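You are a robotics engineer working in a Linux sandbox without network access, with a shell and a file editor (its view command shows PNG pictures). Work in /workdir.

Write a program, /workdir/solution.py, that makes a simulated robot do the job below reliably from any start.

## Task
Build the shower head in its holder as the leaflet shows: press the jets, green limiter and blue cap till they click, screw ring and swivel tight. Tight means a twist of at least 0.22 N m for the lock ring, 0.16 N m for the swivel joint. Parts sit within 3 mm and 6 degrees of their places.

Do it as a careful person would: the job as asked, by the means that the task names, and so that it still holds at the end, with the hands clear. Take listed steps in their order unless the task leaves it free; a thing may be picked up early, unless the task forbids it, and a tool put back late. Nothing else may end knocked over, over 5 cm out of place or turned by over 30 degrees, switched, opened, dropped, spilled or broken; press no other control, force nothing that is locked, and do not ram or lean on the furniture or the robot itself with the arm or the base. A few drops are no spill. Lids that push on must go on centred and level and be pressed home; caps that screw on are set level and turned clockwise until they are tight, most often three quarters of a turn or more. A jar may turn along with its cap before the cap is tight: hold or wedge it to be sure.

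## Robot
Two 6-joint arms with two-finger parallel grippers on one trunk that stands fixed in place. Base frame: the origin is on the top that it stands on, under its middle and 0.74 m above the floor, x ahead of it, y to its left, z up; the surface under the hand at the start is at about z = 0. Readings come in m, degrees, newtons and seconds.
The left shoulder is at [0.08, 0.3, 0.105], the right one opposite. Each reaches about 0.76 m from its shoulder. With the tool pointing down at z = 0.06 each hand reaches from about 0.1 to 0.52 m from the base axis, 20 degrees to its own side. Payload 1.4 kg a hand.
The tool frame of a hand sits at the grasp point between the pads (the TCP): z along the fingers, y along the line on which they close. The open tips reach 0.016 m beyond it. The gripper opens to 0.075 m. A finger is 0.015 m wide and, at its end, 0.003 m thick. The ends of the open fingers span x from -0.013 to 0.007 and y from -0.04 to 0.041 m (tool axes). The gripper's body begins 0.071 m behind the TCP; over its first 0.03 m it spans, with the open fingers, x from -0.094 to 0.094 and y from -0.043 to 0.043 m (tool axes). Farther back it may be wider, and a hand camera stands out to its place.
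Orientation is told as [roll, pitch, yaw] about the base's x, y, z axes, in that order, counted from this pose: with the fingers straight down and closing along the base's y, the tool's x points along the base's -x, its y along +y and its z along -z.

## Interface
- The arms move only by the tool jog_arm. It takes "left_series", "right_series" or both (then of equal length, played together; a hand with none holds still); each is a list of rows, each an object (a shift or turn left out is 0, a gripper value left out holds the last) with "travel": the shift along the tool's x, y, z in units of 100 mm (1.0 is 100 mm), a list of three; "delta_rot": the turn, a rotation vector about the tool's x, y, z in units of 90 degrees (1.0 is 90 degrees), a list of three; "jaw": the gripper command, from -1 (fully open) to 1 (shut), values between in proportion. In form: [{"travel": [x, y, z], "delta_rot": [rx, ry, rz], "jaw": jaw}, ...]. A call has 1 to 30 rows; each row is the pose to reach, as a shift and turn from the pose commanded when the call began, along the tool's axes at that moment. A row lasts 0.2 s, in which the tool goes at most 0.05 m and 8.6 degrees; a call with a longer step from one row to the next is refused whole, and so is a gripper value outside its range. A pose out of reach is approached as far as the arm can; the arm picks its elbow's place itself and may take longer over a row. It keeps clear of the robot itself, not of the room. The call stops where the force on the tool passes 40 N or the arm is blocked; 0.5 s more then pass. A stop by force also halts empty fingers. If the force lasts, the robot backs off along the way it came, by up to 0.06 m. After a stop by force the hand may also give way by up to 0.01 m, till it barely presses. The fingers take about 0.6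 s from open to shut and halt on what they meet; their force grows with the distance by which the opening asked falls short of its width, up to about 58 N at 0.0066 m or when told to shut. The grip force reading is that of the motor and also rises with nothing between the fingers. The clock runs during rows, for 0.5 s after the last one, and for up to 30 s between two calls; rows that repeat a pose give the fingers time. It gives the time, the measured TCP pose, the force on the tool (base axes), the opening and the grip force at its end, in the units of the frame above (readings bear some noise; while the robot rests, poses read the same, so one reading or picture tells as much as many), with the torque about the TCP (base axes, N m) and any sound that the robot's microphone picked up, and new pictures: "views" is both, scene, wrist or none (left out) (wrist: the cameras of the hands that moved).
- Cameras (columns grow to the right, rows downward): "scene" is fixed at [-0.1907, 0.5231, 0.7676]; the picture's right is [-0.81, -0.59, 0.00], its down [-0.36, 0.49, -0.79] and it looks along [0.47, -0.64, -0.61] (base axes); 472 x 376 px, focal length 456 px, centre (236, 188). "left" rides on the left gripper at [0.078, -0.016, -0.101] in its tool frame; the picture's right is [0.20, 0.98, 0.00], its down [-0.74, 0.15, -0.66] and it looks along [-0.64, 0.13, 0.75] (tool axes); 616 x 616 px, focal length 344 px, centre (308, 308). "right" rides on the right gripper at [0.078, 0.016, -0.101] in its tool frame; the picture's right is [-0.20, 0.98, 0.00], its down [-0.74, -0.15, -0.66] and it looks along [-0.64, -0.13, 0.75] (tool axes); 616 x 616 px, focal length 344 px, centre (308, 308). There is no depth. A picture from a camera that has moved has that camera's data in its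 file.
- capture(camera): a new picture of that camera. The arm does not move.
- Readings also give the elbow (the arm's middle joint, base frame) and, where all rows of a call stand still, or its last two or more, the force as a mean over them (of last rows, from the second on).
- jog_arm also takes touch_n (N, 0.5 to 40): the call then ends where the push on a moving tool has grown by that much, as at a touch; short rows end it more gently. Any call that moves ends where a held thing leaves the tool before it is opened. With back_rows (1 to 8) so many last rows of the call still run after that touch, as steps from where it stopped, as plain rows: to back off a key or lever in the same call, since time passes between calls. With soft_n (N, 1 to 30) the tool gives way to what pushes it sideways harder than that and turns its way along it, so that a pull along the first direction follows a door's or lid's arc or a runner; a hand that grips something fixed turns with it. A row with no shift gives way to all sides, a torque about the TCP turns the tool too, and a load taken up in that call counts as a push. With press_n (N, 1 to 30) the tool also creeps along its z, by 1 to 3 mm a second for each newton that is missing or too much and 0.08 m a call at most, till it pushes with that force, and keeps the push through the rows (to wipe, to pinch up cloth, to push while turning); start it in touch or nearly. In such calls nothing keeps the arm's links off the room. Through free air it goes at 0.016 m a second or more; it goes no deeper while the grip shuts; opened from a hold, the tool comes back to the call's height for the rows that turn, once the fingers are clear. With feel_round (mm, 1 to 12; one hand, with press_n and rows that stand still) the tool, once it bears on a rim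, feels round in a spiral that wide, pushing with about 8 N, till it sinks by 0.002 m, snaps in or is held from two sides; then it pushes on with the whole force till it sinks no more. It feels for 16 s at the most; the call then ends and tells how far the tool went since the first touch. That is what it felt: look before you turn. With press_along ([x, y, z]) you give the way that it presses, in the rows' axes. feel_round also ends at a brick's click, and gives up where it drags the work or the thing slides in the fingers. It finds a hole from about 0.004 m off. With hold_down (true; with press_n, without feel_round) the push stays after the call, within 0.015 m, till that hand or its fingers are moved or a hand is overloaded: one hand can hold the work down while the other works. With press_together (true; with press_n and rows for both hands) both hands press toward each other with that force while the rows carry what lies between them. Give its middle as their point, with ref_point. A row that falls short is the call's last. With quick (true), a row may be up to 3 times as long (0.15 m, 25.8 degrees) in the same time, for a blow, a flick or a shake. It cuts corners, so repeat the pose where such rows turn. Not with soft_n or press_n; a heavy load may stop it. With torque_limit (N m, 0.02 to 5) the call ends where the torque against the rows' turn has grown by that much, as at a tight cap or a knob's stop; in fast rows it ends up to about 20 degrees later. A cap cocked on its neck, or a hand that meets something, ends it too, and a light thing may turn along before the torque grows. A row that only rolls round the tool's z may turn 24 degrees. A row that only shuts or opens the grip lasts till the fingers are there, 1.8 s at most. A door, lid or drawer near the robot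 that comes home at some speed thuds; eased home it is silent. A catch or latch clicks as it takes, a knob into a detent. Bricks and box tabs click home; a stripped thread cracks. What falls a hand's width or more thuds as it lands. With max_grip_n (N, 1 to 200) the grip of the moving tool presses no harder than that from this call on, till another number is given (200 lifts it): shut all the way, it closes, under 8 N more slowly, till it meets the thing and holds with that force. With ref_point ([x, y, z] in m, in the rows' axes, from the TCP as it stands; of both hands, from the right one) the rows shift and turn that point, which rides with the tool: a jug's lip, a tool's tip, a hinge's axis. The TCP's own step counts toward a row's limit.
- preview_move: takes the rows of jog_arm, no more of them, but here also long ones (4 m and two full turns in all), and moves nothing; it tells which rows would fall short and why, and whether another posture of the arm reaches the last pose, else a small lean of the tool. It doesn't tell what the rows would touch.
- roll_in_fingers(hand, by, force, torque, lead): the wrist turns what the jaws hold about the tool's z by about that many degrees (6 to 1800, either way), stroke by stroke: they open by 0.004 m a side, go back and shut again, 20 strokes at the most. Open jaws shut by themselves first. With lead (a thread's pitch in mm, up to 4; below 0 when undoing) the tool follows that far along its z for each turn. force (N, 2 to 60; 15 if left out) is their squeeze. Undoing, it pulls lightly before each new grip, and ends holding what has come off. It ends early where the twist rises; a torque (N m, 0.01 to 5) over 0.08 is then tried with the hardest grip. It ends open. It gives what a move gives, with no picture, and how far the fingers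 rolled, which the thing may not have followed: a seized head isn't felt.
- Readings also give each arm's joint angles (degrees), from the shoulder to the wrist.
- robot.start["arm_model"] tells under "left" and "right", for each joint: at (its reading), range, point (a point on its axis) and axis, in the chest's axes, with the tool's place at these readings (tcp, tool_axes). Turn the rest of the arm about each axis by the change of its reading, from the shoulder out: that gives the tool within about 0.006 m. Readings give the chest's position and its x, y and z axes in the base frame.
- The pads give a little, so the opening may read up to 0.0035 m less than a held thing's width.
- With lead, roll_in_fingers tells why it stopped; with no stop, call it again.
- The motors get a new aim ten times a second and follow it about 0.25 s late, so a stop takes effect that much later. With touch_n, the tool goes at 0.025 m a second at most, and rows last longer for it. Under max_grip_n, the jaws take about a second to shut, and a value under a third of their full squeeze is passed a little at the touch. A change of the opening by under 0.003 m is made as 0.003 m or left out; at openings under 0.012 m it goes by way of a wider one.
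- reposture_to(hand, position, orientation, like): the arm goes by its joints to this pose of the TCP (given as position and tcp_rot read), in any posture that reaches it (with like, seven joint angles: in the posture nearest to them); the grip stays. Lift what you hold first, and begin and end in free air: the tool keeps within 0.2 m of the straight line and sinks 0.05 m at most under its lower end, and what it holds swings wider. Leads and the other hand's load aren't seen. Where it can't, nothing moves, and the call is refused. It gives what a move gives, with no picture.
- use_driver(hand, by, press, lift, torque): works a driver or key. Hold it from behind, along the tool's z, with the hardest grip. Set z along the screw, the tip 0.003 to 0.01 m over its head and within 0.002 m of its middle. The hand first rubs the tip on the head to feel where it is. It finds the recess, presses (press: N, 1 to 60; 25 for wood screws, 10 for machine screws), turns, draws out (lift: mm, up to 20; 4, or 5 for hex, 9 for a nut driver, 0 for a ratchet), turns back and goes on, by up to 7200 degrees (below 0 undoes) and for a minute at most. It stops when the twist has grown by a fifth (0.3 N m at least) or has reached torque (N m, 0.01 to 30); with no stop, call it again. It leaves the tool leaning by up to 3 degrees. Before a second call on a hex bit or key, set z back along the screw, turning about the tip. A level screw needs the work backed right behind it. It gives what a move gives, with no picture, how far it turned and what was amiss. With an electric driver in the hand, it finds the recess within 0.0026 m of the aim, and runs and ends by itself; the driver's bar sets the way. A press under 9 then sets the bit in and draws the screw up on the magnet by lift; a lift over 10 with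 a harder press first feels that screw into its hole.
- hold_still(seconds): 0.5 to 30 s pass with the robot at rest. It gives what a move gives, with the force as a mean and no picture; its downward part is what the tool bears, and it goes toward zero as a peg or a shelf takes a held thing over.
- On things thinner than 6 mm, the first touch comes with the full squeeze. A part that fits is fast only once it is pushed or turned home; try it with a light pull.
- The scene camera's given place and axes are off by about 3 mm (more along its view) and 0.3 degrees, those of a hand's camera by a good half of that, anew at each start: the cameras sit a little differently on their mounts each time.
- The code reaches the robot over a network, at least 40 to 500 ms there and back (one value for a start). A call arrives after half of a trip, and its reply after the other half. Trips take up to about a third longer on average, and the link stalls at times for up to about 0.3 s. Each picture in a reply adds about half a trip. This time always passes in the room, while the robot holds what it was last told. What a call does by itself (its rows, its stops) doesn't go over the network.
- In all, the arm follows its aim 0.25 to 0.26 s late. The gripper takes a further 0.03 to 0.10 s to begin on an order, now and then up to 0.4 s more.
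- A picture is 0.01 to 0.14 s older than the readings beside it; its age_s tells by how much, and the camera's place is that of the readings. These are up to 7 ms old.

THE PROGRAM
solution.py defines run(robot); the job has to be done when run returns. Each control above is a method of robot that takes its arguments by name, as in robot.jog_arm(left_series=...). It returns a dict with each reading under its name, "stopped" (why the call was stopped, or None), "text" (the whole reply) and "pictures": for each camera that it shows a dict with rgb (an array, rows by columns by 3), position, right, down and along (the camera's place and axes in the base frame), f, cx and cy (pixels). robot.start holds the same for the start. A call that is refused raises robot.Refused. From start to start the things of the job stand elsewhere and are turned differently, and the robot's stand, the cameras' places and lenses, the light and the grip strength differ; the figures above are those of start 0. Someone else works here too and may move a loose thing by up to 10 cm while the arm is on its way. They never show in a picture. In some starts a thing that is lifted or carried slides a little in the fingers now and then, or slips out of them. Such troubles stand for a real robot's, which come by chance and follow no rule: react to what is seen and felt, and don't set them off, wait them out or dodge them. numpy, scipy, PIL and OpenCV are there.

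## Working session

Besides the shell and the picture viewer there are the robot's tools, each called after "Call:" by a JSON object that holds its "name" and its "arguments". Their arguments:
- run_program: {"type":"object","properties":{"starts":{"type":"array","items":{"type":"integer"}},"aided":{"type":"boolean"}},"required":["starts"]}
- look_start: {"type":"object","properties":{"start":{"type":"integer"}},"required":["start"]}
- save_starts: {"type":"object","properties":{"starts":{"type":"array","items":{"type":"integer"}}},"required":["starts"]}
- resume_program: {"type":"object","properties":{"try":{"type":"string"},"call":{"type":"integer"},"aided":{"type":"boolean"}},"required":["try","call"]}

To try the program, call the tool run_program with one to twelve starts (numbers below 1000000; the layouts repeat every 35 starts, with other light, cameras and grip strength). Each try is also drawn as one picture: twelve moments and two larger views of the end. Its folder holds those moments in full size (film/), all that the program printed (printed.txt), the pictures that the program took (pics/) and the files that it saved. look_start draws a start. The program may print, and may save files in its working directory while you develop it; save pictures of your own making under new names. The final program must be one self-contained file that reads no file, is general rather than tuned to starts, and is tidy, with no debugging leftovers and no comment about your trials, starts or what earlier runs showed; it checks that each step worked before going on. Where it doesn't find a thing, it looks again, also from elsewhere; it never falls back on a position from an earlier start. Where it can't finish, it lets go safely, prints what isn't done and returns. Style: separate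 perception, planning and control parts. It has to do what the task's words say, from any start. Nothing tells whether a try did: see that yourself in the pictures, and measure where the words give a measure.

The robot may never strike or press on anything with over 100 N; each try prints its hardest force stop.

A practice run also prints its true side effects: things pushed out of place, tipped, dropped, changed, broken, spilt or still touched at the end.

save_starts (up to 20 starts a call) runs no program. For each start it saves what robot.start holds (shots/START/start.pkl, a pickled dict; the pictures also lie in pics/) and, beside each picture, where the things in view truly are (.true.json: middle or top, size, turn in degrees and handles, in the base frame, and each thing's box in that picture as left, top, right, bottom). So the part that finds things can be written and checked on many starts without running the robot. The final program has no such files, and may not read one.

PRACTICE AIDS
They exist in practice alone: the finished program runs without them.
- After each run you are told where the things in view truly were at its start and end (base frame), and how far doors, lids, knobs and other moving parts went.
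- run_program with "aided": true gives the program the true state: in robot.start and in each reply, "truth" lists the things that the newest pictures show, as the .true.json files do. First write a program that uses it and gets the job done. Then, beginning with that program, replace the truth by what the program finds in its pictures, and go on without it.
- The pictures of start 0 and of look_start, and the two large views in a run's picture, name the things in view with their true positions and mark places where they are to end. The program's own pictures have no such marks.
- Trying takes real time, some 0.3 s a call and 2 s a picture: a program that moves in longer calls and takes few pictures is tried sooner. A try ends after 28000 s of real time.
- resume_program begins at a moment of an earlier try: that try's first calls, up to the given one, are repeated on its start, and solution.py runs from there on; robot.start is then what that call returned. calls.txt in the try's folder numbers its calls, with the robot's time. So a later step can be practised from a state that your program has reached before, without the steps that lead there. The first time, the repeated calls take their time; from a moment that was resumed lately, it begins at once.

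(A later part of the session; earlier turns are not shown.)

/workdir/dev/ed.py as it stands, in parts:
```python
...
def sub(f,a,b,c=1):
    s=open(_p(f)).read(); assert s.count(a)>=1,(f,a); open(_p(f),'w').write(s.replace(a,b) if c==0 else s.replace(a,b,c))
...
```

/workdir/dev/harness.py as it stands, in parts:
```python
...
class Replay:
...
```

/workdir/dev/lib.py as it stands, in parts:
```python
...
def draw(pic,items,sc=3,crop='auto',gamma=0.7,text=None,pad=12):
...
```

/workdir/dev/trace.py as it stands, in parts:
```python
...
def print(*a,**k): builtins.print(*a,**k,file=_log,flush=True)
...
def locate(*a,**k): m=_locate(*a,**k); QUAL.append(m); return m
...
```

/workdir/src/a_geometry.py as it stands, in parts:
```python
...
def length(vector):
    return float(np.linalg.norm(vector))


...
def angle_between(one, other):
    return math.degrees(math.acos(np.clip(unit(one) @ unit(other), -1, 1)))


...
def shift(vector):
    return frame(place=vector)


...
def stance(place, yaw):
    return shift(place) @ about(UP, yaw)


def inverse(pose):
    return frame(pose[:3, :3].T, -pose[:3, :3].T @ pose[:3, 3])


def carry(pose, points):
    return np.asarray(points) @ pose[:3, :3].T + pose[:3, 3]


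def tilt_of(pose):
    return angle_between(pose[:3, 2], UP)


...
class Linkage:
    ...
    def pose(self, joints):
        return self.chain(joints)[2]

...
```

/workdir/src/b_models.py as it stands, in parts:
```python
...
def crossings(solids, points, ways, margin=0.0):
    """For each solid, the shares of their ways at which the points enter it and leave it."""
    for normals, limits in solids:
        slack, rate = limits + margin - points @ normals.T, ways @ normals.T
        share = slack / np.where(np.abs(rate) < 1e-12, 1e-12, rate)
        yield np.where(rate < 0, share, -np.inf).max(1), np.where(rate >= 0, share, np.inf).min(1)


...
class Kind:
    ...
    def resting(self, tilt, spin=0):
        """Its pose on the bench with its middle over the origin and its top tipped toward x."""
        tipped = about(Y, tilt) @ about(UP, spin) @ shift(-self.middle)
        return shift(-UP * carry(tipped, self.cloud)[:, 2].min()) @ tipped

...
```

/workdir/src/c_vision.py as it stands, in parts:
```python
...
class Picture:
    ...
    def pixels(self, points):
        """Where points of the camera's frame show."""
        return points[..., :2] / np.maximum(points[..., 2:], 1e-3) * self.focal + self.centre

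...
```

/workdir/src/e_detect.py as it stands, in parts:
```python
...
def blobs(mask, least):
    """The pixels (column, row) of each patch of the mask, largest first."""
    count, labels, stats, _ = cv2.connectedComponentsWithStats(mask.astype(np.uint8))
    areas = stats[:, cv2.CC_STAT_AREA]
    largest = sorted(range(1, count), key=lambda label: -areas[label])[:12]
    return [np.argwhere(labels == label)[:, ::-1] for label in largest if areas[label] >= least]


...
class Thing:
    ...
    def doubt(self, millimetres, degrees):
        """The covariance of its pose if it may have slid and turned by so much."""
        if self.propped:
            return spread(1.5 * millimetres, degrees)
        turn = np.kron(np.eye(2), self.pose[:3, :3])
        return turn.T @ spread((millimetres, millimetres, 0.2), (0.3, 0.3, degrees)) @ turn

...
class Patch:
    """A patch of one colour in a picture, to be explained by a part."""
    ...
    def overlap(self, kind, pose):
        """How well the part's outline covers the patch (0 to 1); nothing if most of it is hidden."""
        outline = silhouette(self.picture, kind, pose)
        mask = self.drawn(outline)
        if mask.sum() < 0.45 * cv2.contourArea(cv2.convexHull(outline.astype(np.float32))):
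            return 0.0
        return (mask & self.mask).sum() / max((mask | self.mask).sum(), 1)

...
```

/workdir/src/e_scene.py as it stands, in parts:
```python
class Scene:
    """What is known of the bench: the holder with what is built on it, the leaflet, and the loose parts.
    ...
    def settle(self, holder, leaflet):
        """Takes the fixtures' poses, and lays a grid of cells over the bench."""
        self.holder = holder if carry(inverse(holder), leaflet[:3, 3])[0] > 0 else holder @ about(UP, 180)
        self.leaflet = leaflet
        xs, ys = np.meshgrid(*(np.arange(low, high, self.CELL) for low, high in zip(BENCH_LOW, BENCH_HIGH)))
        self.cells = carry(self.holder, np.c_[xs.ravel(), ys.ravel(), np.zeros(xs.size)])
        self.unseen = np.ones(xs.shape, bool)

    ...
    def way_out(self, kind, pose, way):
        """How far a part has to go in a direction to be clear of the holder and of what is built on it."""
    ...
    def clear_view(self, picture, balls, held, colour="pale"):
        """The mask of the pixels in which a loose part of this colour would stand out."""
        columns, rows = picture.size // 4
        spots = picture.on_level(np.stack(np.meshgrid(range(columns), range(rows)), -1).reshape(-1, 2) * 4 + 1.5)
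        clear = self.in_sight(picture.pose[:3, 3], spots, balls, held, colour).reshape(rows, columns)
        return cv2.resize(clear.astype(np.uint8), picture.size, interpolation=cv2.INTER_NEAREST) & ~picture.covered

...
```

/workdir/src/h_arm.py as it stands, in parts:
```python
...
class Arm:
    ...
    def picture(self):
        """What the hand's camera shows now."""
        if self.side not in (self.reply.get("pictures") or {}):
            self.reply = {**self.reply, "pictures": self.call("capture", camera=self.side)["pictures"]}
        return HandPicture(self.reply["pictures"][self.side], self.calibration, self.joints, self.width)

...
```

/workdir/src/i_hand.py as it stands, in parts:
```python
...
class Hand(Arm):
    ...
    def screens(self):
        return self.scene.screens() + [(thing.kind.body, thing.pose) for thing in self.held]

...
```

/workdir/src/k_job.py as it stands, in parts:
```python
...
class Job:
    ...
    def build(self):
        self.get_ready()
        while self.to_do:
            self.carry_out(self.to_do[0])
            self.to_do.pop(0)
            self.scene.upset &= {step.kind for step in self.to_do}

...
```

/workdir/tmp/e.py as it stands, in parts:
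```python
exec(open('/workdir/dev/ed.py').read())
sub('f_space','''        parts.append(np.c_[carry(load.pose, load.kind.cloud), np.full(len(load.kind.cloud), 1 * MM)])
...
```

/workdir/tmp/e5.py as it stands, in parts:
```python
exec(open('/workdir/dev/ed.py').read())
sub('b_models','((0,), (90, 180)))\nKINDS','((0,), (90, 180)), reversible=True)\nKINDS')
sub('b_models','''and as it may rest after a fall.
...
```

```bash
cd /workdir; cat src/c_vision.py; cat dev/trace.py
```

```text
# =============================================================================
# Perception: pictures, and fitting the models' edges to them
# =============================================================================

class Picture:
    """A picture with its camera; pose is the camera's pose in the world."""

    def __init__(self, data, camera):
        self.camera, self.masks = camera, None
        self.rgb = np.ascontiguousarray(data["rgb"]).astype(np.float32) / 255
        self.lab = cv2.cvtColor(self.rgb, cv2.COLOR_RGB2Lab)
        self.size = np.array(self.rgb.shape[1::-1])
        self.focal, self.centre = float(data["f"]), np.array([data["cx"], data["cy"]]) - 0.5
        left, _, right = np.linalg.svd(np.array([data["right"], data["down"], data["along"]]).T)
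        self.told = frame(left @ right, data["position"])
        self.covered = np.zeros(self.rgb.shape[:2], bool)

    @property
    def pose(self):
        return self.told

    def doubt(self, thing):
        """The covariance with which a thing of known pose is foreseen in the picture."""
        return spread(5, 0.4)

    def pixels(self, points):
        """Where points of the camera's frame show."""
        return points[..., :2] / np.maximum(points[..., 2:], 1e-3) * self.focal + self.centre

    def rays(self, pixels):
        flat = (np.asarray(pixels, float) - self.centre) / self.focal
        return np.concatenate([flat, np.ones(flat.shape[:-1] + (1,))], -1)

    def on_level(self, pixels, height=0.0):
        """Where the rays through these pixels meet a level plane of the world."""
        pose = self.pose
        rays = self.rays(pixels) @ pose[:3, :3].T
        return pose[:3, 3] + rays * (pose[2, 3] - height) / np.maximum(-rays[..., 2:], 0.05)

    def shows(self, points):
        """Whether points of the camera's frame are in the picture and clear of the gripper."""
        pixels = self.pixels(points)
        inside = (points[:, 2] > 0.02) & (pixels > 3).all(1) & (pixels < self.size - 4).all(1)
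        columns, rows = np.rint(pixels[inside]).astype(int).T
        inside[inside] = ~self.covered[rows, columns]
        return inside


def sampled(image, pixels):
    pixels = pixels.astype(np.float32)
    return cv2.remap(image, pixels[..., 0], pixels[..., 1], cv2.INTER_LINEAR, borderMode=cv2.BORDER_REPLICATE)


def fill_hull(mask, pixels):
    """Sets the mask within the convex hull of the pixels."""
    hull = cv2.convexHull(np.rint(np.clip(pixels, -9999, 9999) * 8).astype(np.int32))
    return cv2.fillConvexPoly(mask, hull, 1, shift=3)


class Trace:
    """The visible edge points of a body in a picture; pose takes the body to the camera's frame."""

    def __init__(self, picture, body, pose, screens=()):
        eye = inverse(pose)[:3, 3]
        edges = body.outline(eye)
        points = carry(pose, edges.points)
        pixels = picture.pixels(points)
        along = picture.pixels(carry(pose, edges.points + 1e-4 * edges.tangents)) - pixels
        out = picture.pixels(carry(pose, edges.points + 1e-4 * edges.outwards)) - pixels
        normals = along[:, ::-1] * (1, -1) / (np.linalg.norm(along, axis=1, keepdims=True) + 1e-12)
        normals *= np.where((normals * out).sum(1) < 0, -1, 1)[:, None]
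        seen = picture.shows(points)
        seen[seen] = ~blocked(body.solids, eye, edges.points[seen], -0.15 * MM)
        rims = seen & edges.rim
        beside = pixels[rims] + normals[rims] * (0.25 * MM * picture.focal / points[rims, 2:])
        seen[rims] = ~blocked(body.solids, eye, carry(inverse(pose), picture.rays(beside) * (points[rims, 2:] + 0.2)))
        for screen, screen_pose in screens:
            back = inverse(screen_pose)
            seen[seen] = ~blocked(screen.solids, back[:3, 3], carry(back, points[seen]), 0.7 * MM)
        self.picture, self.pose, self.count, self.index = picture, pose, int(seen.sum()), np.flatnonzero(seen)
        self.own, self.points, self.pixels = edges.points[seen], points[seen], pixels[seen]
        self.normals, self.contrast, self.rim = normals[seen], edges.contrast[seen], edges.rim[seen]

    def strength(self, reach):
        """How much the picture changes at each half-pixel step across each edge point."""
        steps = np.arange(-reach - 1, reach + 1.01, 0.5)
        across = self.pixels[:, None] + steps[:, None] * self.normals[:, None]
        along = self.normals[:, None, ::-1] * (1, -1)
        colours = sum(sampled(self.picture.lab, across + k * along) for k in (-1, 0, 1)) / 3
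        change = (colours[:, 3:-1] - colours[:, 1:-3]) / 2 + (colours[:, 4:] - colours[:, :-4]) / 4
        signed = np.maximum(change[..., 0] * self.contrast[:, None], 0)
        return steps[2:-2], np.where(self.contrast[:, None], signed, np.linalg.norm(change * (1, 1.3, 1.3), axis=2))

    def offsets(self, reach):
        """How far out of each point the picture's edge lies, and how clear it is (0 to 1)."""
        steps, strength = self.strength(reach)
        inner = strength[:, 1:-1]
        peaks = (inner >= strength[:, :-2]) & (inner > strength[:, 2:])
        scores = peaks * np.sqrt(inner) * np.exp(-(steps[1:-1] / reach) ** 2)
        best = scores.argmax(1) + 1
        before, top, after = (strength[np.arange(self.count), best + k] for k in (-1, 0, 1))
        fine = np.clip((before - after) / 2 / np.minimum(before - 2 * top + after, -1e-6), -0.5, 0.5)
        return steps[best] + fine / 2, (scores.max(1) > 0) * top ** 2 / (top ** 2 + 9)

    def jacobian(self):
        """How far each point moves across its edge when the body shifts and turns in its own frame."""
        depth = self.points[:, 2:]
        inward = -(self.normals * self.points[:, :2]).sum(1, keepdims=True) / depth
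        slope = np.hstack([self.normals, inward]) * self.picture.focal / depth @ self.pose[:3, :3]
        return np.hstack([slope, np.cross(self.own, slope)])


# pose: body to camera; quality: the share of edge points that agree; information: from the picture alone.
Match = namedtuple("Match", "pose quality count information")


def spread(millimetres, degrees):
    """The covariance of a pose that may be off by so much along and about its three axes."""
    return np.diag(np.r_[np.broadcast_to(millimetres, 3) * MM, np.radians(np.broadcast_to(degrees, 3))] ** 2)


def fit_edges(picture, body, guess, doubt, reaches=(4, 2.5, 2), screens=(), start=None):
    """Moves a guessed pose till the body's edges lie on those of the picture."""
    pose, prior = guess if start is None else start, np.linalg.inv(doubt)
    for reach in reaches:
        trace = Trace(picture, body, pose, screens)
        if trace.count < 8:
            return Match(pose, 0.0, trace.count, np.zeros((6, 6)))
        (offsets, clarity), slopes = trace.offsets(reach), trace.jacobian()
        pull, step = prior @ untwist(inverse(guess) @ pose), np.zeros(6)
        for scale in np.geomspace(reach * 0.7, max(reach * 0.15, 0.45), 7):
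            weights = clarity / (1 + ((offsets - slopes @ step) / scale) ** 2) ** 2 / max(scale, 0.8) ** 2
            information = slopes.T @ (slopes * weights[:, None])
            step = np.linalg.solve(information + prior, slopes.T @ (weights * offsets) - pull)
        pose = pose @ twist(step)
    agree = np.abs(offsets - slopes @ step) < 0.9
    return Match(pose, float((clarity * agree).mean()), trace.count, information)


def slide_onto_edges(picture, body, guess, span, screens=()):
    """The guess, shifted across the picture by up to span pixels to where most edges agree."""
    trace = Trace(picture, body, guess, screens)
    if trace.count < 8:
        return guess
    steps, strength = trace.strength(span * 1.42 + 2)
    strength = cv2.GaussianBlur(strength / (strength + 5), (0, 0), sigmaX=min(1 + span / 12, 3), sigmaY=0.01)
    ticks = np.linspace(-span, span, min(2 * round(span) + 1, 51))
    moves = np.stack(np.meshgrid(ticks, ticks), -1).reshape(-1, 2)
    cells = np.rint((moves @ trace.normals.T - steps[0]) * 2).astype(int)
    best = moves[strength[np.arange(trace.count), cells].sum(1).argmax()]
    middle = trace.pixels.mean(0)
    return turning(picture.rays(middle), picture.rays(middle + best)) @ guess


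def locate(picture, body, pose, doubt, screens=()):
    """Finds a body that is expected at a pose in the world; screens are bodies that may hide it."""
    back = inverse(picture.pose)
    guess, screens = back @ pose, [(screen, back @ at) for screen, at in screens]
    span = min(45, 2.5 * math.sqrt(doubt.diagonal()[:3].max()) * picture.focal / length(guess[:3, 3]))
    if span < 3:
        return fit_edges(picture, body, guess, doubt, screens=screens)
    rolls, reaches = ((0, -3, 3), (10, 6, 4, 2.5, 2)) if doubt[5, 5] > 0.03 ** 2 and span > 15 else ((0,), (4, 2.5, 2))
    starts = [slide_onto_edges(picture, body, about(guess[:3, 3], roll) @ guess, span, screens) for roll in rolls]
    return max((fit_edges(picture, body, guess, doubt, reaches, screens, start) for start in starts),
               key=lambda match: match.quality)


class Estimate:
    """A body's pose, refined from one picture to the next while the camera moves a little."""

    def __init__(self, body, pose, doubt):
        self.body, self.pose, self.doubt, self.match = body, pose, doubt, None

    def refine(self, picture, screens=(), least=0.3):
        """True if the picture showed the body."""
        self.doubt = self.doubt + spread(1, 0.25)
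        match = self.match = locate(picture, self.body, self.pose, self.doubt, screens)
        if match.quality > least:
            self.pose = picture.pose @ match.pose
            self.doubt = np.linalg.inv(np.linalg.inv(self.doubt) + match.information)
        return match.quality > least
"""dev-only tracing around the real program"""
exec(open('/workdir/dev/harness.py').read())
import builtins,traceback,functools
_log=open('log.txt','w')
def print(*a,**k): builtins.print(*a,**k,file=_log,flush=True)
class Rec:
    def __init__(s,robot,first=0):
        s._r=robot; s.start=robot.start; s.Refused=robot.Refused; s.n=first; s.truth=[]; s.f=open('calls.pkl','wb'); s.keep('start',{},robot.start)
    def keep(s,name,kw,r):
        d=dict(r); d['pictures']={c:{**p,'rgb':cv2.imencode('.png',p['rgb'],[cv2.IMWRITE_PNG_COMPRESSION,1])[1]} for c,p in (r.get('pictures') or {}).items()}
        pickle.dump((s.n,name,kw,d),s.f); s.f.flush(); s.last=r
        if r.get('pictures') and 'truth' in r: s.truth=r['truth']
        e=extra(r) if name in('jog_arm','reposture_to') else ''
        if e and e!='heard: snap' and 'torque grew' not in e: print(f'      #{s.n} !! {e[:230]}')
    def __getattr__(s,name):
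        if name.startswith('__'): raise AttributeError(name)
        def call(**kw):
            try: r=getattr(s._r,name)(**kw)
            except s.Refused as e:
                pickle.dump((s.n+.5,name,kw,{'refused':str(e),'pictures':{},'text':''}),s.f); print(f'      #{s.n} !! refused {name} {e}'); raise
            s.n+=1; s.keep(name,kw,r); return r
        return call
REC=None; JOB=None
def V(v,n=1): return '('+' '.join(f'{x:.{n}f}' for x in v)+')'
def after(cls,name,fn):
    old=getattr(cls,name)
    @functools.wraps(old)
    def new(self,*a,**k):
        t=time.process_time(); r=old(self,*a,**k); s=fn(self,r,*a,**k); t=time.process_time()-t
        if s: print(f'#{REC.n} {name} {s}'+(f' [{t:.0f}s]' if t>3 else ''))
        return r
    setattr(cls,name,new)
def tr(kind,place,r=.03):
    T=[t for t in REC.truth if KIND.get(t['name']) is kind and length(np.array(t['centre'][:2])-place[:2])<r]
    return ' '.join(f"T{V(carry(inverse(JOB.scene.holder),np.array(t['centre']))*1e3,0)}/{t.get('tilt')}" for t in T[:2])
def hp(p): return V(carry(inverse(JOB.scene.holder),p)*1e3,0)
def held_s(h): return f'{V(h[:3,3]*1e3)} ax{V(h[:2,2]*57.3)}'
QUAL=[]
_locate=locate
def locate(*a,**k): m=_locate(*a,**k); QUAL.append(m); return m
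def q(i=-1): return f'q{QUAL[i].quality:.2f}/{QUAL[i].count}'
after(Scene,'settle',lambda s,r,*a:f'holder {V(s.holder[:2,3]*1e3,0)} {bearing(s.holder[:,0]):.1f} leaflet {hp(s.leaflet[:3,3])}')
after(Hand,'get_bearings',lambda s,r:f'{s.side} views {len(s.calibration.views)} off {V(np.degrees(s.calibration.values[:6]))} loose {len(s.scene.loose)}')
after(Job,'search',lambda s,r,f,a,n:(f'{bool(r)} '+' '.join(f'{t.kind.name[:3]}{hp(t.place)}{t.merit:.0f}{"P"*t.propped}' for t in s.scene.loose if n==10 or t.kind in s.scene.upset)) if n!=14 else None)
after(Job,'plan',lambda s,r,st,*a:r[0] and f'{st.kind.name} {hp(r[0].thing.place)}{'P'*r[0].thing.propped} {tr(st.kind,r[0].thing.place,.02)} tilt0 {tilt_of(r[0].thing.pose):.0f} by {r[0].arm.side} tilt {r[0].hold.tilt:.0f} w {r[0].hold.width*1e3:.0f} ease {r[0].ease:.1f} '+('direct' if r[1] is None else f'relay to {tilt_of(r[1]):.0f}'))
after(Planner,'haul',lambda s,r,t:r and f'{t.kind.name} {hp(t.place)} by {r.arm.side} lean {180-tilt_of(r.tool):.0f} ease {r.ease:.0f} way {hp(t.place+r.way)}')
after(Hand,'drag',lambda s,r,h:' '.join(f'{t.kind.name[:3]}{hp(t.place)}{t.merit:.0f}/{tilt_of(t.pose):.0f} {tr(t.kind,t.place,.15)}' for t in s.scene.of_kind(h.thing.kind)))
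after(Hand,'hover_over',lambda s,r,g:'REPLAN' if r[0] is None else None)
after(Hand,'close_on',lambda s,r,*a:f'{held_s(s.load.pose)} {q()} w {s.width}')
def _wl(old):
    def new(s,p):
        h=s.load.pose; r=old(s,p); d=inverse(h)@s.load.pose
        print(f'#{REC.n}   load {held_s(s.load.pose)} d{V((s.load.pose-h)[:3,3]*1e3)} {angle_between(d[:3,2],UP):.1f}deg {q(-4)} {max(m.quality for m in QUAL[-3:]):.2f} w {s.width}'); return r
    return new
Hand.watch_load=_wl(Hand.watch_load)
after(Hand,'put_down',lambda s,r,p:f'{hp(p[:3,3])} now '+' '.join(f'{t.kind.name[:3]}{hp(t.place)}{t.merit:.0f}/{tilt_of(t.pose):.0f} {tr(t.kind,t.place)}' for t in s.scene.loose if length(t.place-p[:3,3])<.06))
after(Fitting,'line_up',lambda s,r:f'yaw {wrapped(s.yaw-bearing(s.mark[:3,3]-s.hand.linkage.root)):.0f} stroke {s.entry.stroke} ease {s.entry.ease:.1f}')
PECKS=[]; FIT=[None]
def _enter(old):
    def new(s):
        PECKS.clear(); FIT[0]=s
        try: old(s)
        finally: FIT[0]=None; print(f'#{REC.n} enter',*PECKS)
    return new
Fitting.enter=_enter(Fitting.enter)
after(Arm,'glide_down',lambda s,r,*a:FIT[0] and PECKS.append(V((FIT[0].foot()-UP*FIT[0].step.mouth)*1e3)))
after(Fitting,'lower',lambda s,r:f'{V((s.foot()-UP*s.step.free)*1e3)}' if abs(s.foot()[2]-s.step.free)>.0012 else None)
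after(Fitting,'push',lambda s,r,f:f'{s.clicked()} F {s.hand.reply[s.hand.side+"_contact_force"]} {V((s.foot()-UP*s.step.home)*1e3)}')
TW=[]
_note=Arm.note
def _n(s,r): _note(s,r); TW.append(s.torque[2])
Arm.note=_n
def _turn(old):
    def new(s,*a):
        TW.clear(); r=old(s,*a); print(f'#{REC.n}   turn {r[0]:.0f} {r[1]} {V((s.foot()-UP*s.step.home)*1e3)} w {s.hand.width} T {V(TW,2)}'); return r
    return new
Fitting.turn=_turn(Fitting.turn)
after(Fitting,'in_place',lambda s,r:f'{s.step.kind.name} {r} fast {s.fast} h {(s.height-s.step.home)*1e3:.1f} {q()} shown {s.hand.picture().shows(carry(inverse(s.hand.picture().pose)@s.part.pose,s.step.kind.cloud)).mean():.2f} {tr(s.step.kind,carry(s.mark,s.step.spot),.02)}')
after(Fitting,'sight_mark',lambda s,r,p:f'holder {q(-2)} guide {q()} mark {V(carry(inverse(s.scene.holder),s.mark[:3,3])*1e3)} plate {V(s.scene.plate[:2,3]*1e3)} {bearing(s.scene.plate[:,0]):.1f}')
after(Fitting,'come_down',lambda s,r,*a:f'tilt {180-tilt_of(s.held):.0f} stroke {s.entry.stroke} {q()} mark {V(carry(inverse(s.scene.holder),s.mark[:3,3])*1e3)}')
_run=run
def _init(old):
    def new(s,robot): global JOB; JOB=s; old(s,robot)
    return new
Job.__init__=_init(Job.__init__)
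def run(robot):
    global REC
    REC=Rec(robot); t=time.process_time()
    try: _run(REC)
    except Exception: print(traceback.format_exc())
    print(f'cpu {time.process_time()-t:.0f}')
# ---- fault injection (dev only)
INJ=json.load(open('/workdir/dev/inject.json')) if os.path.exists('/workdir/dev/inject.json') else None
if INJ:
    _rng=np.random.default_rng(int(time.time()*1e3)%2**31); _drops={}
    def _lu(old):
        def new(s):
            key=id(s.step); hand=s.hand
            if _drops.get(key,0)<INJ.get(s.step.kind.name,0):
                _drops[key]=_drops.get(key,0)+1
                entry=s.planner.entry(hand,s.step,hand.load.pose)
                if entry:
                    s.plan_on(hand.load.pose,entry); route=[hand.joints,*s.planner.route(hand,hand.joints_for(s.tool_pose(s.hover)))]
                    pts=[q_ for a,b in zip(route,route[1:]) for q_ in np.linspace(a,b,25)[1:]]
                    D=np.array([length(carry(inverse(s.scene.holder),(hand.calibration.pose(q_)@hand.load.pose)[:3,3])[:2]) for q_ in pts])
                    lo,hi=INJ['range']; want=_rng.uniform(lo,hi+s.step.kind.radius*1e3)/1e3; i=int(np.abs(D-want).argmin())
                    hand.follow([r for k,r in enumerate(route[1:]) if (k+1)*24<=i]+[pts[i]])
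                    at=hp((hand.pose@hand.load.pose)[:3,3]); hand.grip(OPEN); REC.hold_still(seconds=1.5); REC.capture(camera='scene')
                    T=[t for t in REC.truth if KIND.get(t['name']) is s.step.kind]
                    print(f"#{REC.n} DROP {s.step.kind.name} from {at} -> "+' '.join(f"{hp(np.array(t['centre']))}/{t.get('tilt')}" for t in T))
                    hand.grip(0)
            return old(s)
        return new
    Fitting.line_up=_lu(Fitting.line_up)
```

```bash
cd /workdir; export OMP_NUM_THREADS=1; cat > tmp/r84.py <<'EOF'
exec(open('/workdir/dev/harness.py').read())
store=[]
old=Scene.update
def upd(s,picture,balls,held=()):
    n=JOB.robot.n
    if 136<n<246 and picture.camera!='scene':
        masks=s.masks(picture); view=s.clear_view(picture,balls,held,'teal'); mask=masks['teal']&view
        place=carry(s.holder,np.array([-.128,.238,.01])); u=picture.pixels(carry(inverse(picture.pose),place))
        B=[b for b in blobs(mask,20) if length(b.mean(0)-u)<40]
        if B:
            pa=Patch(picture,B[0],view); out={}
            for rest in JET.rests:
                R=[]
                for g in pa.resting(JET,rest):
                    m=locate(picture,JET.body,g.pose,g.doubt(2,7)+picture.doubt(g.pose),s.screens()); pose=picture.pose@m.pose
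                    o=pa.overlap(JET,pose); R.append((o+2*m.quality,o,m.quality,m.count,pose))
                if R: out[round(tilt_of(rest))]=max(R,key=lambda r:r[0])
            print(n,picture.camera,f'el {90-angle_between(picture.pose[:3,3]-place,UP):.0f} d {length(picture.pose[:3,3]-place):.2f}',' | '.join(f'{k}: {v[0]:.2f} o{v[1]:.2f} q{v[2]:.2f}/{v[3]}' for k,v in out.items()),flush=True)
            store.append((n,draw(picture,[],sc=4,crop=(u[0]-45,u[1]-45,u[0]+45,u[1]+45)),{k:draw(picture,[(JET.body,inverse(picture.pose)@v[4])],sc=4,crop=(u[0]-45,u[1]-45,u[0]+45,u[1]+45),text=f'{n} {k} {v[0]:.2f}') for k,v in out.items()}))
            pickle.dump(store,open('/workdir/tmp/r84.pkl','wb'))
    return old(s,picture,balls,held)
Scene.update=upd
JOB=Job(Replay('055_start84',200))
try: JOB.build()
except Stop: pass
EOF
timeout 550 python3 tmp/r84.py 2>&1 | tail -50
```

```text
Trying again: the jet slipped out of the fingers.
Trying again: the jet isn't where it was seen.
Trying again: the jet slipped out of the fingers.
138 right el 59 d 0.31 0: 1.96 o0.88 q0.54/68 | 104: 1.85 o0.89 q0.48/91 | 58: 1.96 o0.91 q0.53/90 | 180: 2.80 o0.92 q0.94/69
139 right el 75 d 0.19 0: 2.22 o0.96 q0.63/68 | 104: 1.98 o0.94 q0.52/91 | 58: 2.00 o0.94 q0.53/89 | 180: 2.83 o0.97 q0.93/69
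140 right el 58 d 0.18 0: 1.81 o0.89 q0.46/73 | 104: 1.76 o0.92 q0.42/90 | 58: 1.75 o0.93 q0.41/88 | 180: 2.81 o0.95 q0.93/67
Trying again: the jet wasn't gripped as planned.
149 right el 41 d 0.38 0: 2.14 o0.83 q0.65/88 | 104: 2.22 o0.87 q0.67/89 | 58: 2.05 o0.86 q0.59/87 | 180: 2.75 o0.83 q0.96/85
151 left el 68 d 0.18 0: 2.09 o0.92 q0.58/62 | 104: 2.00 o0.92 q0.54/92 | 58: 1.91 o0.93 q0.49/87 | 180: 2.83 o0.96 q0.93/65
153 right el 58 d 0.18 0: 1.76 o0.88 q0.44/67 | 104: 1.77 o0.89 q0.44/87 | 58: 1.83 o0.91 q0.46/90 | 180: 2.83 o0.95 q0.94/66
154 right el 75 d 0.19 0: 2.28 o0.96 q0.66/65 | 104: 1.99 o0.94 q0.52/90 | 58: 1.92 o0.94 q0.49/90 | 180: 2.83 o0.96 q0.94/69
155 right el 57 d 0.18 0: 1.80 o0.88 q0.46/67 | 104: 1.71 o0.92 q0.40/91 | 58: 1.80 o0.92 q0.44/88 | 180: 2.82 o0.95 q0.94/66
156 right el 75 d 0.19 0: 2.30 o0.96 q0.67/64 | 104: 2.06 o0.94 q0.56/90 | 58: 1.94 o0.94 q0.50/89 | 180: 2.84 o0.97 q0.94/68
157 right el 57 d 0.18 0: 1.74 o0.88 q0.43/67 | 104: 1.74 o0.92 q0.41/89 | 58: 1.72 o0.92 q0.40/90 | 180: 2.80 o0.95 q0.92/66
158 right el 63 d 0.18 0: 1.59 o0.90 q0.34/65 | 104: 1.76 o0.92 q0.42/92 | 58: 1.74 o0.92 q0.41/90 | 180: 2.82 o0.95 q0.93/71
159 right el 65 d 0.19 0: 1.95 o0.91 q0.52/64 | 104: 1.92 o0.91 q0.50/94 | 58: 1.84 o0.92 q0.46/87 | 180: 2.79 o0.95 q0.92/65
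160 right el 57 d 0.18 0: 1.76 o0.88 q0.44/67 | 104: 1.70 o0.91 q0.39/93 | 58: 1.79 o0.91 q0.44/90 | 180: 2.81 o0.95 q0.93/67
161 right el 75 d 0.19 0: 2.36 o0.95 q0.70/65 | 104: 1.98 o0.94 q0.52/88 | 58: 1.94 o0.94 q0.50/88 | 180: 2.83 o0.97 q0.93/69
162 right el 57 d 0.18 0: 1.72 o0.88 q0.42/67 | 104: 1.72 o0.88 q0.42/89 | 58: 1.77 o0.91 q0.43/88 | 180: 2.80 o0.95 q0.93/67
163 right el 75 d 0.19 0: 2.27 o0.96 q0.65/64 | 104: 2.02 o0.94 q0.54/88 | 58: 1.92 o0.94 q0.49/88 | 180: 2.84 o0.97 q0.93/68
164 right el 57 d 0.18 0: 1.68 o0.89 q0.39/67 | 104: 1.70 o0.92 q0.39/88 | 58: 1.83 o0.92 q0.45/88 | 180: 2.81 o0.95 q0.93/66
165 right el 74 d 0.19 0: 2.29 o0.95 q0.67/64 | 104: 1.95 o0.93 q0.51/91 | 58: 1.90 o0.93 q0.49/89 | 180: 2.83 o0.96 q0.93/68
166 right el 57 d 0.18 0: 1.74 o0.88 q0.43/67 | 104: 1.75 o0.88 q0.43/87 | 58: 1.71 o0.91 q0.40/90 | 180: 2.79 o0.95 q0.92/67
167 right el 33 d 0.17 0: 1.61 o0.91 q0.35/87 | 104: 1.62 o0.90 q0.36/85 | 58: 2.10 o0.90 q0.60/71 | 180: 2.76 o0.94 q0.91/89
Trying again: the jet couldn't be brought to hand.
169 right el 41 d 0.18 0: 1.86 o0.91 q0.47/85 | 104: 2.16 o0.91 q0.63/69 | 58: 2.24 o0.92 q0.66/75 | 180: 2.76 o0.95 q0.90/81
Trying again: the jet wasn't gripped as planned.
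179 right el 39 d 0.36 0: 2.17 o0.82 q0.68/89 | 104: 2.25 o0.85 q0.70/87 | 58: 2.17 o0.83 q0.67/88 | 180: 2.77 o0.85 q0.96/86
180 right el 78 d 0.19 0: 2.26 o0.97 q0.65/66 | 104: 2.03 o0.94 q0.54/89 | 58: 1.90 o0.94 q0.48/88 | 180: 2.81 o0.95 q0.93/68
181 right el 59 d 0.18 0: 1.73 o0.89 q0.42/65 | 104: 1.71 o0.89 q0.41/89 | 58: 1.79 o0.92 q0.44/89 | 180: 2.81 o0.95 q0.93/67
182 right el 70 d 0.19 0: 2.19 o0.94 q0.62/63 | 104: 1.89 o0.91 q0.49/91 | 58: 1.89 o0.93 q0.48/89 | 180: 2.83 o0.95 q0.94/70
183 right el 59 d 0.18 0: 1.72 o0.88 q0.42/67 | 104: 1.72 o0.91 q0.41/89 | 58: 1.70 o0.91 q0.39/89 | 180: 2.80 o0.95 q0.92/66
Trying again: the jet wasn't gripped as planned.
191 right el 38 d 0.38 0: 2.17 o0.81 q0.68/90 | 104: 2.35 o0.83 q0.76/87 | 58: 2.20 o0.83 q0.69/86 | 180: 2.76 o0.83 q0.96/88
192 right el 77 d 0.19 0: 2.34 o0.97 q0.69/66 | 104: 2.02 o0.94 q0.54/90 | 58: 1.89 o0.94 q0.48/87 | 180: 2.81 o0.95 q0.93/71
193 right el 59 d 0.18 0: 1.66 o0.88 q0.39/68 | 104: 1.72 o0.91 q0.40/85 | 58: 1.75 o0.91 q0.42/87 | 180: 2.77 o0.93 q0.92/68
195 left el 73 d 0.18 0: 2.25 o0.94 q0.66/62 | 104: 1.91 o0.92 q0.49/92 | 58: 1.83 o0.93 q0.45/85 | 180: 2.82 o0.96 q0.93/73
197 right el 59 d 0.18 0: 1.78 o0.88 q0.45/69 | 104: 1.79 o0.92 q0.43/88 | 58: 1.77 o0.91 q0.43/88 | 180: 2.81 o0.95 q0.93/68
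198 right el 34 d 0.17 0: 1.70 o0.91 q0.39/87 | 104: 1.64 o0.90 q0.37/84 | 58: 2.20 o0.90 q0.65/73 | 180: 2.74 o0.95 q0.90/89
200 left el 70 d 0.18 0: 2.03 o0.94 q0.54/63 | 104: 1.89 o0.94 q0.47/95 | 58: 1.93 o0.93 q0.50/85 | 180: 2.78 o0.97 q0.91/73
```

```bash
cd /workdir; export OMP_NUM_THREADS=1; cat > tmp/t.py <<'EOF'
exec(open('/workdir/dev/harness.py').read())
S=Scene(); S.settle(stance(np.array([.358,-.077,0]),44.8),stance(np.array([.55,.1,0]),44.8))
for k in KINDS:
    print(k.name,[(round(tilt_of(r)),round(S.way_out(k,S.holder@shift(np.array([-.128,.238,0]))@r,UP)*1e3,1),round(S.way_out(k,S.holder@shift(np.array([.0,.05,0]))@r,UP)*1e3,1)) for r in k.rests])
EOF
python3 tmp/t.py
python3 - <<'EOF'
exec(open('/workdir/dev/ed.py').read())
sub('b_models','''        share = slack / np.where(np.abs(rate) < 1e-12, 1e-12, rate)
        yield np.where(rate < 0, share, -np.inf).max(1), np.where(rate >= 0, share, np.inf).min(1)''','''        rate = np.where(np.abs(rate) < 1e-12, 1e-12, rate)
        yield np.where(rate < 0, slack / rate, -np.inf).max(1), np.where(rate > 0, slack / rate, np.inf).min(1)''')
EOF
cat dev/ed.py; python3 tmp/t.py; grep -n "crossings" src/*.py
```

```text
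jet [(0, 0.0, np.float64(18.5)), (104, 0.0, np.float64(18.5)), (58, 0.0, np.float64(18.5)), (180, 0.0, np.float64(18.5))]
spreader [(0, 0.0, np.float64(18.5))]
shell [(0, 0.0, np.float64(18.5))]
lock ring [(0, 0.0, 0.0), (90, 0.0, np.float64(18.5)), (180, 0.0, np.float64(9.0))]
limiter [(0, 0.0, np.float64(18.5)), (90, 0.0, np.float64(18.6)), (65, 0.0, np.float64(18.5)), (180, 0.0, np.float64(18.5))]
swivel [(0, 0.0, np.float64(18.5)), (92, 0.0, np.float64(18.5)), (180, 0.0, np.float64(18.5))]
filter [(0, 0.0, 0.0), (90, 0.0, np.float64(18.6)), (180, 0.0, np.float64(18.5))]
cap [(0, 0.0, np.float64(1.5)), (90, 0.0, np.float64(18.5)), (180, 0.0, np.float64(18.5))]
def _p(f): return f'/workdir/src/{f}.py' if '/' not in f else f
def sub(f,a,b,c=1):
    s=open(_p(f)).read(); assert s.count(a)>=1,(f,a); open(_p(f),'w').write(s.replace(a,b) if c==0 else s.replace(a,b,c))
def span(f,a,b,new):
    s=open(_p(f)).read(); i=s.index(a); j=s.index(b,i) if b else len(s); open(_p(f),'w').write(s[:i]+new+s[j:])
jet [(0, 0.0, np.float64(18.5)), (104, 0.0, np.float64(18.5)), (58, 0.0, np.float64(18.5)), (180, 0.0, np.float64(18.5))]
spreader [(0, 0.0, np.float64(18.5))]
shell [(0, 0.0, np.float64(18.5))]
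lock ring [(0, 0.0, 0.0), (90, 0.0, np.float64(18.5)), (180, 0.0, np.float64(9.0))]
limiter [(0, 0.0, np.float64(18.5)), (90, 0.0, np.float64(18.5)), (65, 0.0, np.float64(18.5)), (180, 0.0, np.float64(9.2))]
swivel [(0, 0.0, np.float64(18.5)), (92, 0.0, np.float64(18.5)), (180, 0.0, np.float64(18.5))]
filter [(0, 0.0, 0.0), (90, 0.0, np.float64(18.5)), (180, 0.0, 0.0)]
cap [(0, 0.0, np.float64(1.5)), (90, 0.0, np.float64(18.5)), (180, 0.0, np.float64(18.5))]
src/b_models.py:68:def crossings(solids, points, ways, margin=0.0):
src/b_models.py:79:    for enters, leaves in crossings(solids, points, eye - points, margin):
src/e_scene.py:47:            spans += crossings(hull, carry(within, kind.body.edges.points), way @ at[:3, :3], -1.5 * MM)
src/e_scene.py:48:            spans += crossings(kind.hull, carry(inverse(within), body.edges.points), -way @ pose[:3, :3], -1.5 * MM)
```

```bash
cd /workdir; export OMP_NUM_THREADS=1; cat > tmp/r84.py <<'EOF'
exec(open('/workdir/dev/harness.py').read())
new_cross=crossings
def old_cross(solids, points, ways, margin=0.0):
    for normals, limits in solids:
        slack, rate = limits + margin - points @ normals.T, ways @ normals.T
        share = slack / np.where(np.abs(rate) < 1e-12, 1e-12, rate)
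        yield np.where(rate < 0, share, -np.inf).max(1), np.where(rate >= 0, share, np.inf).min(1)
crossings=old_cross
old=Scene.guesses
def g(s,patch,kind):
    global crossings
    r=old(s,patch,kind)
    if JOB.robot.n>136 and kind is JET:
        print(JOB.robot.n,[round(tilt_of(x.pose)) for x in r])
        for x in patch.resting(kind,JET.rests[-1]):
            a=s.way_out(kind,x.pose,UP); crossings=new_cross; b=s.way_out(kind,x.pose,UP); crossings=old_cross
            print('   ',carry(inverse(s.holder),x.place),a,b)
    return r
Scene.guesses=g
oldn=Scene.note
def n(s,t):
    oldn(s,t)
    if JOB.robot.n>136 and t.kind is JET: print('note',tilt_of(t.pose),t.merit,t in s.loose)
Scene.note=n
JOB=Job(Replay('055_start84',139))
try: JOB.build()
except Stop: pass
EOF
timeout 550 python3 tmp/r84.py 2>&1 | tail -50
```

```text
Trying again: the jet slipped out of the fingers.
Trying again: the jet isn't where it was seen.
Trying again: the jet slipped out of the fingers.
138 [0, 104, 104, 104, 104, 104, 104, 104, 104, 58, 58, 58, 58, 58, 58, 58, 58]
    [-0.13  0.24  0.01] 0.01849999999999997 0.0
note 58.015097060557906 16.3517939694993 True
139 [0, 104, 104, 104, 104, 104, 104, 104, 104, 58, 58, 58, 58, 58, 58, 58, 58]
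    [-0.13  0.24  0.01] 0.01849999999999997 0.0
note 0.0015630511016244551 27.87954535483992 True
```

```bash
cd /workdir; grep -n "HOLDER_SOLIDS\|STEM_HULL" src/*.py; cat src/f_space.py
```

```text
src/b_models.py:111:HOLDER_SOLIDS = [block(73.7, 89.7, 0, 10.5), block(60, 60, 10.5, 20), block(72, 40, 10.5, 17), block(40, 72, 10.5, 17)]
src/b_models.py:113:HOLDER = Body(BASE_EDGES + PLATE_EDGES + STEM_EDGES, HOLDER_SOLIDS, STEM_PROFILE)
src/b_models.py:114:PLATE = Body(PLATE_EDGES + STEM_EDGES, HOLDER_SOLIDS, STEM_PROFILE)
src/b_models.py:115:STEM = Body(STEM_EDGES, HOLDER_SOLIDS, STEM_PROFILE)
src/b_models.py:116:STEM_HULL = [cone((13.7, 20), (13.7, 33.6), 8), cone((10, 33.6), (10, 94), 12)]
src/e_scene.py:37:        return [(HOLDER_SOLIDS * (colour == "pale") + STEM_HULL + WALLS, self.holder),
src/e_scene.py:42:        work = [(HOLDER, HOLDER_SOLIDS + STEM_HULL, self.holder)]
# =============================================================================
# Planning: free space and routes through it
# =============================================================================

def row_of_balls(start, end, radius, count):
    return np.c_[np.linspace(start, end, count), np.full(count, radius)]


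FINGER_BALLS = np.vstack([
    row_of_balls((4, 1.5, 14.5), (4, 5.5, -10), 2, 5), row_of_balls((-4.5, 1.5, 14.5), (-27, 2, -10), 2, 6),
    row_of_balls((3, 8, -17), (2, 22, -52), 4, 5), row_of_balls((-32, 3, -18), (-86, 10, -68), 4, 9),
    row_of_balls((-12, 5, -20), (-40, 14, -58), 6, 4), row_of_balls((0, 20, -66), (-84, 20, -70), 8, 5),
    row_of_balls((3, 3, -16), (5, 3, -64), 4, 6), row_of_balls((4, 12, -36), (5, 12, -60), 4, 3)])
PALM_BALLS = np.vstack([
    *(row_of_balls((x, -34, -81), (x, 34, -81), 14, 4) for x in (-6, -31, -57, -83)),
    row_of_balls((-44, 0, -105), (-44, 0, -165), 36, 3), row_of_balls((0, 4, -122), (62, 13, -114), 16, 4),
    [(84, 16, -108, 17)]])
POST_BALLS = np.vstack([row_of_balls((2, 0, 0), (-58, 0, 600), 38, 18), [(0, 0, 10, 60)]]) * MM
# The stand as it is, and as the robot takes it when it keeps its arms clear of itself.
STAND_BALLS = np.vstack([POST_BALLS, *(row_of_balls((x, y - 90, 0), (x, y + 90, 0), 16, 8) * MM
                                       for x in (38, 82) for y in (-300, 300))])
BARRED_BALLS = np.vstack([POST_BALLS, *(row_of_balls((60, y - 70, z), (60, y + 70, z), 45, 6) * MM
                                        for z in (13, 43) for y in (-300, 300))])


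def moved(pose, balls):
    return np.c_[carry(pose, balls[:, :3]), balls[:, 3]]


def hand_balls(side, widths, load):
    """Balls (x, y, z, radius) in the tool's frame that fill a hand, at one or more openings, and what it holds."""
    parts = [PALM_BALLS * (1, 1 if side == "right" else -1, 1, 1) * MM]
    parts += [(FINGER_BALLS + (0, width / MM / 2, 0, 0)) * (1, finger, 1, 1) * MM
              for width in np.atleast_1d(widths) for finger in (1, -1)]
    if load:
        points = carry(load.pose, load.kind.body.edges.points[::2])
        parts.append(np.c_[points, np.full(len(points), 1 * MM)])
    return np.vstack(parts)


def arm_balls(linkage, joints, hand):
    """The balls of an ideal arm: of its hand and wrist, its forearm, and its shoulder and upper arm."""
    (root, shoulder, elbow, knuckle, centre, _), axes, tool = linkage.chain(joints)
    outer = np.vstack([moved(tool, hand), (*(centre - axes[4] * linkage.sign * 0.05), 0.042)])
    links = np.c_[elbow + np.linspace(-0.2, 1, 7)[:, None] * (knuckle - elbow), np.full(7, 0.05)]
    inner = np.vstack([(*(root - UP * 0.08), 0.045), (*(root - UP * 0.035), 0.05),
                       (*(root + (shoulder - root) / 3 + UP * 0.01), 0.06),
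                       np.c_[shoulder + np.linspace(0.15, 0.75, 5)[:, None] * (elbow - shoulder), np.full(5, 0.046)]])
    return outer, links, inner


def true_balls(calibration, joints, hand):
    """The same, where they truly are."""
    ideal = arm_balls(calibration.linkage, joints + calibration.errors(joints), moved(calibration.tool, hand))
    return [moved(calibration.stand, balls) for balls in ideal]


def gap_between(balls, others):
    squares = (balls[:, :3] ** 2).sum(1)[:, None] + (others[:, :3] ** 2).sum(1)
    return (np.sqrt(np.abs(squares - 2 * balls[:, :3] @ others[:, :3].T)) - balls[:, 3:] - others[:, 3]).min()


class Space:
    """What an arm has to keep clear of: the table, convex solids, and balls."""

    def __init__(self, things, balls):
        normals, limits = [UP[None]], [np.zeros(1)]
        for solids, pose in things:
            for own_normals, own_limits in solids:
                normals.append(own_normals @ pose[:3, :3].T)
                limits.append(own_limits + normals[-1] @ pose[:3, 3])
        self.firsts = np.cumsum([0] + [len(each) for each in limits[:-1]])
        self.normals, self.limits, self.balls = np.vstack(normals), np.concatenate(limits), balls

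    def distances(self, points):
        """How far each point is from each solid, at least; the table comes first."""
        return np.maximum.reduceat(self.normals @ points.T - self.limits[:, None], self.firsts)

    def gaps(self, balls):
        """The least distance from these balls to the table, and to everything else."""
        to_solids = (self.distances(balls[:, :3]) - balls[:, 3]).min(1)
        return to_solids[0], min(to_solids[1:].min(initial=1), gap_between(balls, self.balls))


class Router:
    """Finds routes in joint space for one arm with given openings and a given load."""

    REACH = np.array([0.45, 0.45, 0.4, 0.25, 0.18, 0.12]) * math.pi / 180

    def __init__(self, calibration, space, barred, widths, load=None):
        self.calibration, self.space, self.barred = calibration, space, barred
        self.hand = hand_balls(calibration.linkage.side, widths, load)
        self.random = np.random.default_rng(0)

    def gaps(self, joints):
        """The arm's distance from the bench, from other things, and from where the robot stops it.
        The wrist must not cross the axis about which the arm swings."""
        linkage = self.calibration.linkage
        outer, links, inner = true_balls(self.calibration, joints, self.hand)
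        read_outer, read_links, read_inner = arm_balls(linkage, joints, self.hand)
        to_robot = min(gap_between(outer, inner) + 3 * MM, gap_between(read_outer, read_inner) - 4 * MM,
                       gap_between(np.vstack([read_outer, read_links]), self.barred) - 5 * MM,
                       linkage.wrist_reach(joints) - 0.04)
        return np.array([*self.space.gaps(np.vstack([outer, links])), to_robot])

    @classmethod
    def span(cls, one, other):
        """About how far the hand goes between two joint positions."""
        return np.linalg.norm((other - one) * cls.REACH, axis=-1)

    def route(self, start, goal, margins):
        """Joint positions from start to goal, or None; the margins narrow toward an end that is tighter."""
        ends = [(joints, self.gaps(joints) - 2 * MM) for joints in (start, goal)]

        def spare(joints):
            needed = np.min([margins, *(gaps + 0.15 * self.span(end, joints) for end, gaps in ends)], axis=0)
            return (self.gaps(joints) - needed).min()

        def free(one, other):
            done, whole = 0.0, self.span(one, other)
            while done < whole:
                left = spare(one + (other - one) * done / whole)
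                if left < 0:
                    return False
                done += max(left * 0.7, 6 * MM)
            return True

        if free(start, goal):
            return [goal]
        trees = [[[start]], [[goal]]]
        low, high = Linkage.LOW + (5, 30, 30, 60, 30, 5), Linkage.HIGH - (5, 30, 25, 3, 30, 5)
        for attempt in range(600):
            near = start + (goal - start) * self.random.uniform()
            spread = np.array([8, 14, 14, 14, 8, 12]) * (0.5 + attempt / 60)
            via = np.clip(near + self.random.normal(size=6) * np.minimum(spread, 50), low, high)
            if spare(via) < 0:
                continue
            joins = []
            for tree in trees:
                nearest = sorted(tree, key=lambda branch: len(branch) * 0.04 + self.span(branch[-1], via))[:2]
                joins.append(next((branch for branch in nearest if free(branch[-1], via)), None))
                if joins[-1]:
                    tree.append(joins[-1] + [via])
            if all(joins):
                return self.shortened(joins[0] + [via] + joins[1][::-1], free)[1:]
        return None

    @staticmethod
    def shortened(points, free):
        for share, index in itertools.product((1, 0.5, 0.5, 0.3), range(1, len(points) - 1)):
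            before, point, after = points[index - 1:index + 2]
            moved = point + ((before + after) / 2 - point) * share
            if free(before, moved) and free(moved, after):
                points[index] = moved
        return points
```

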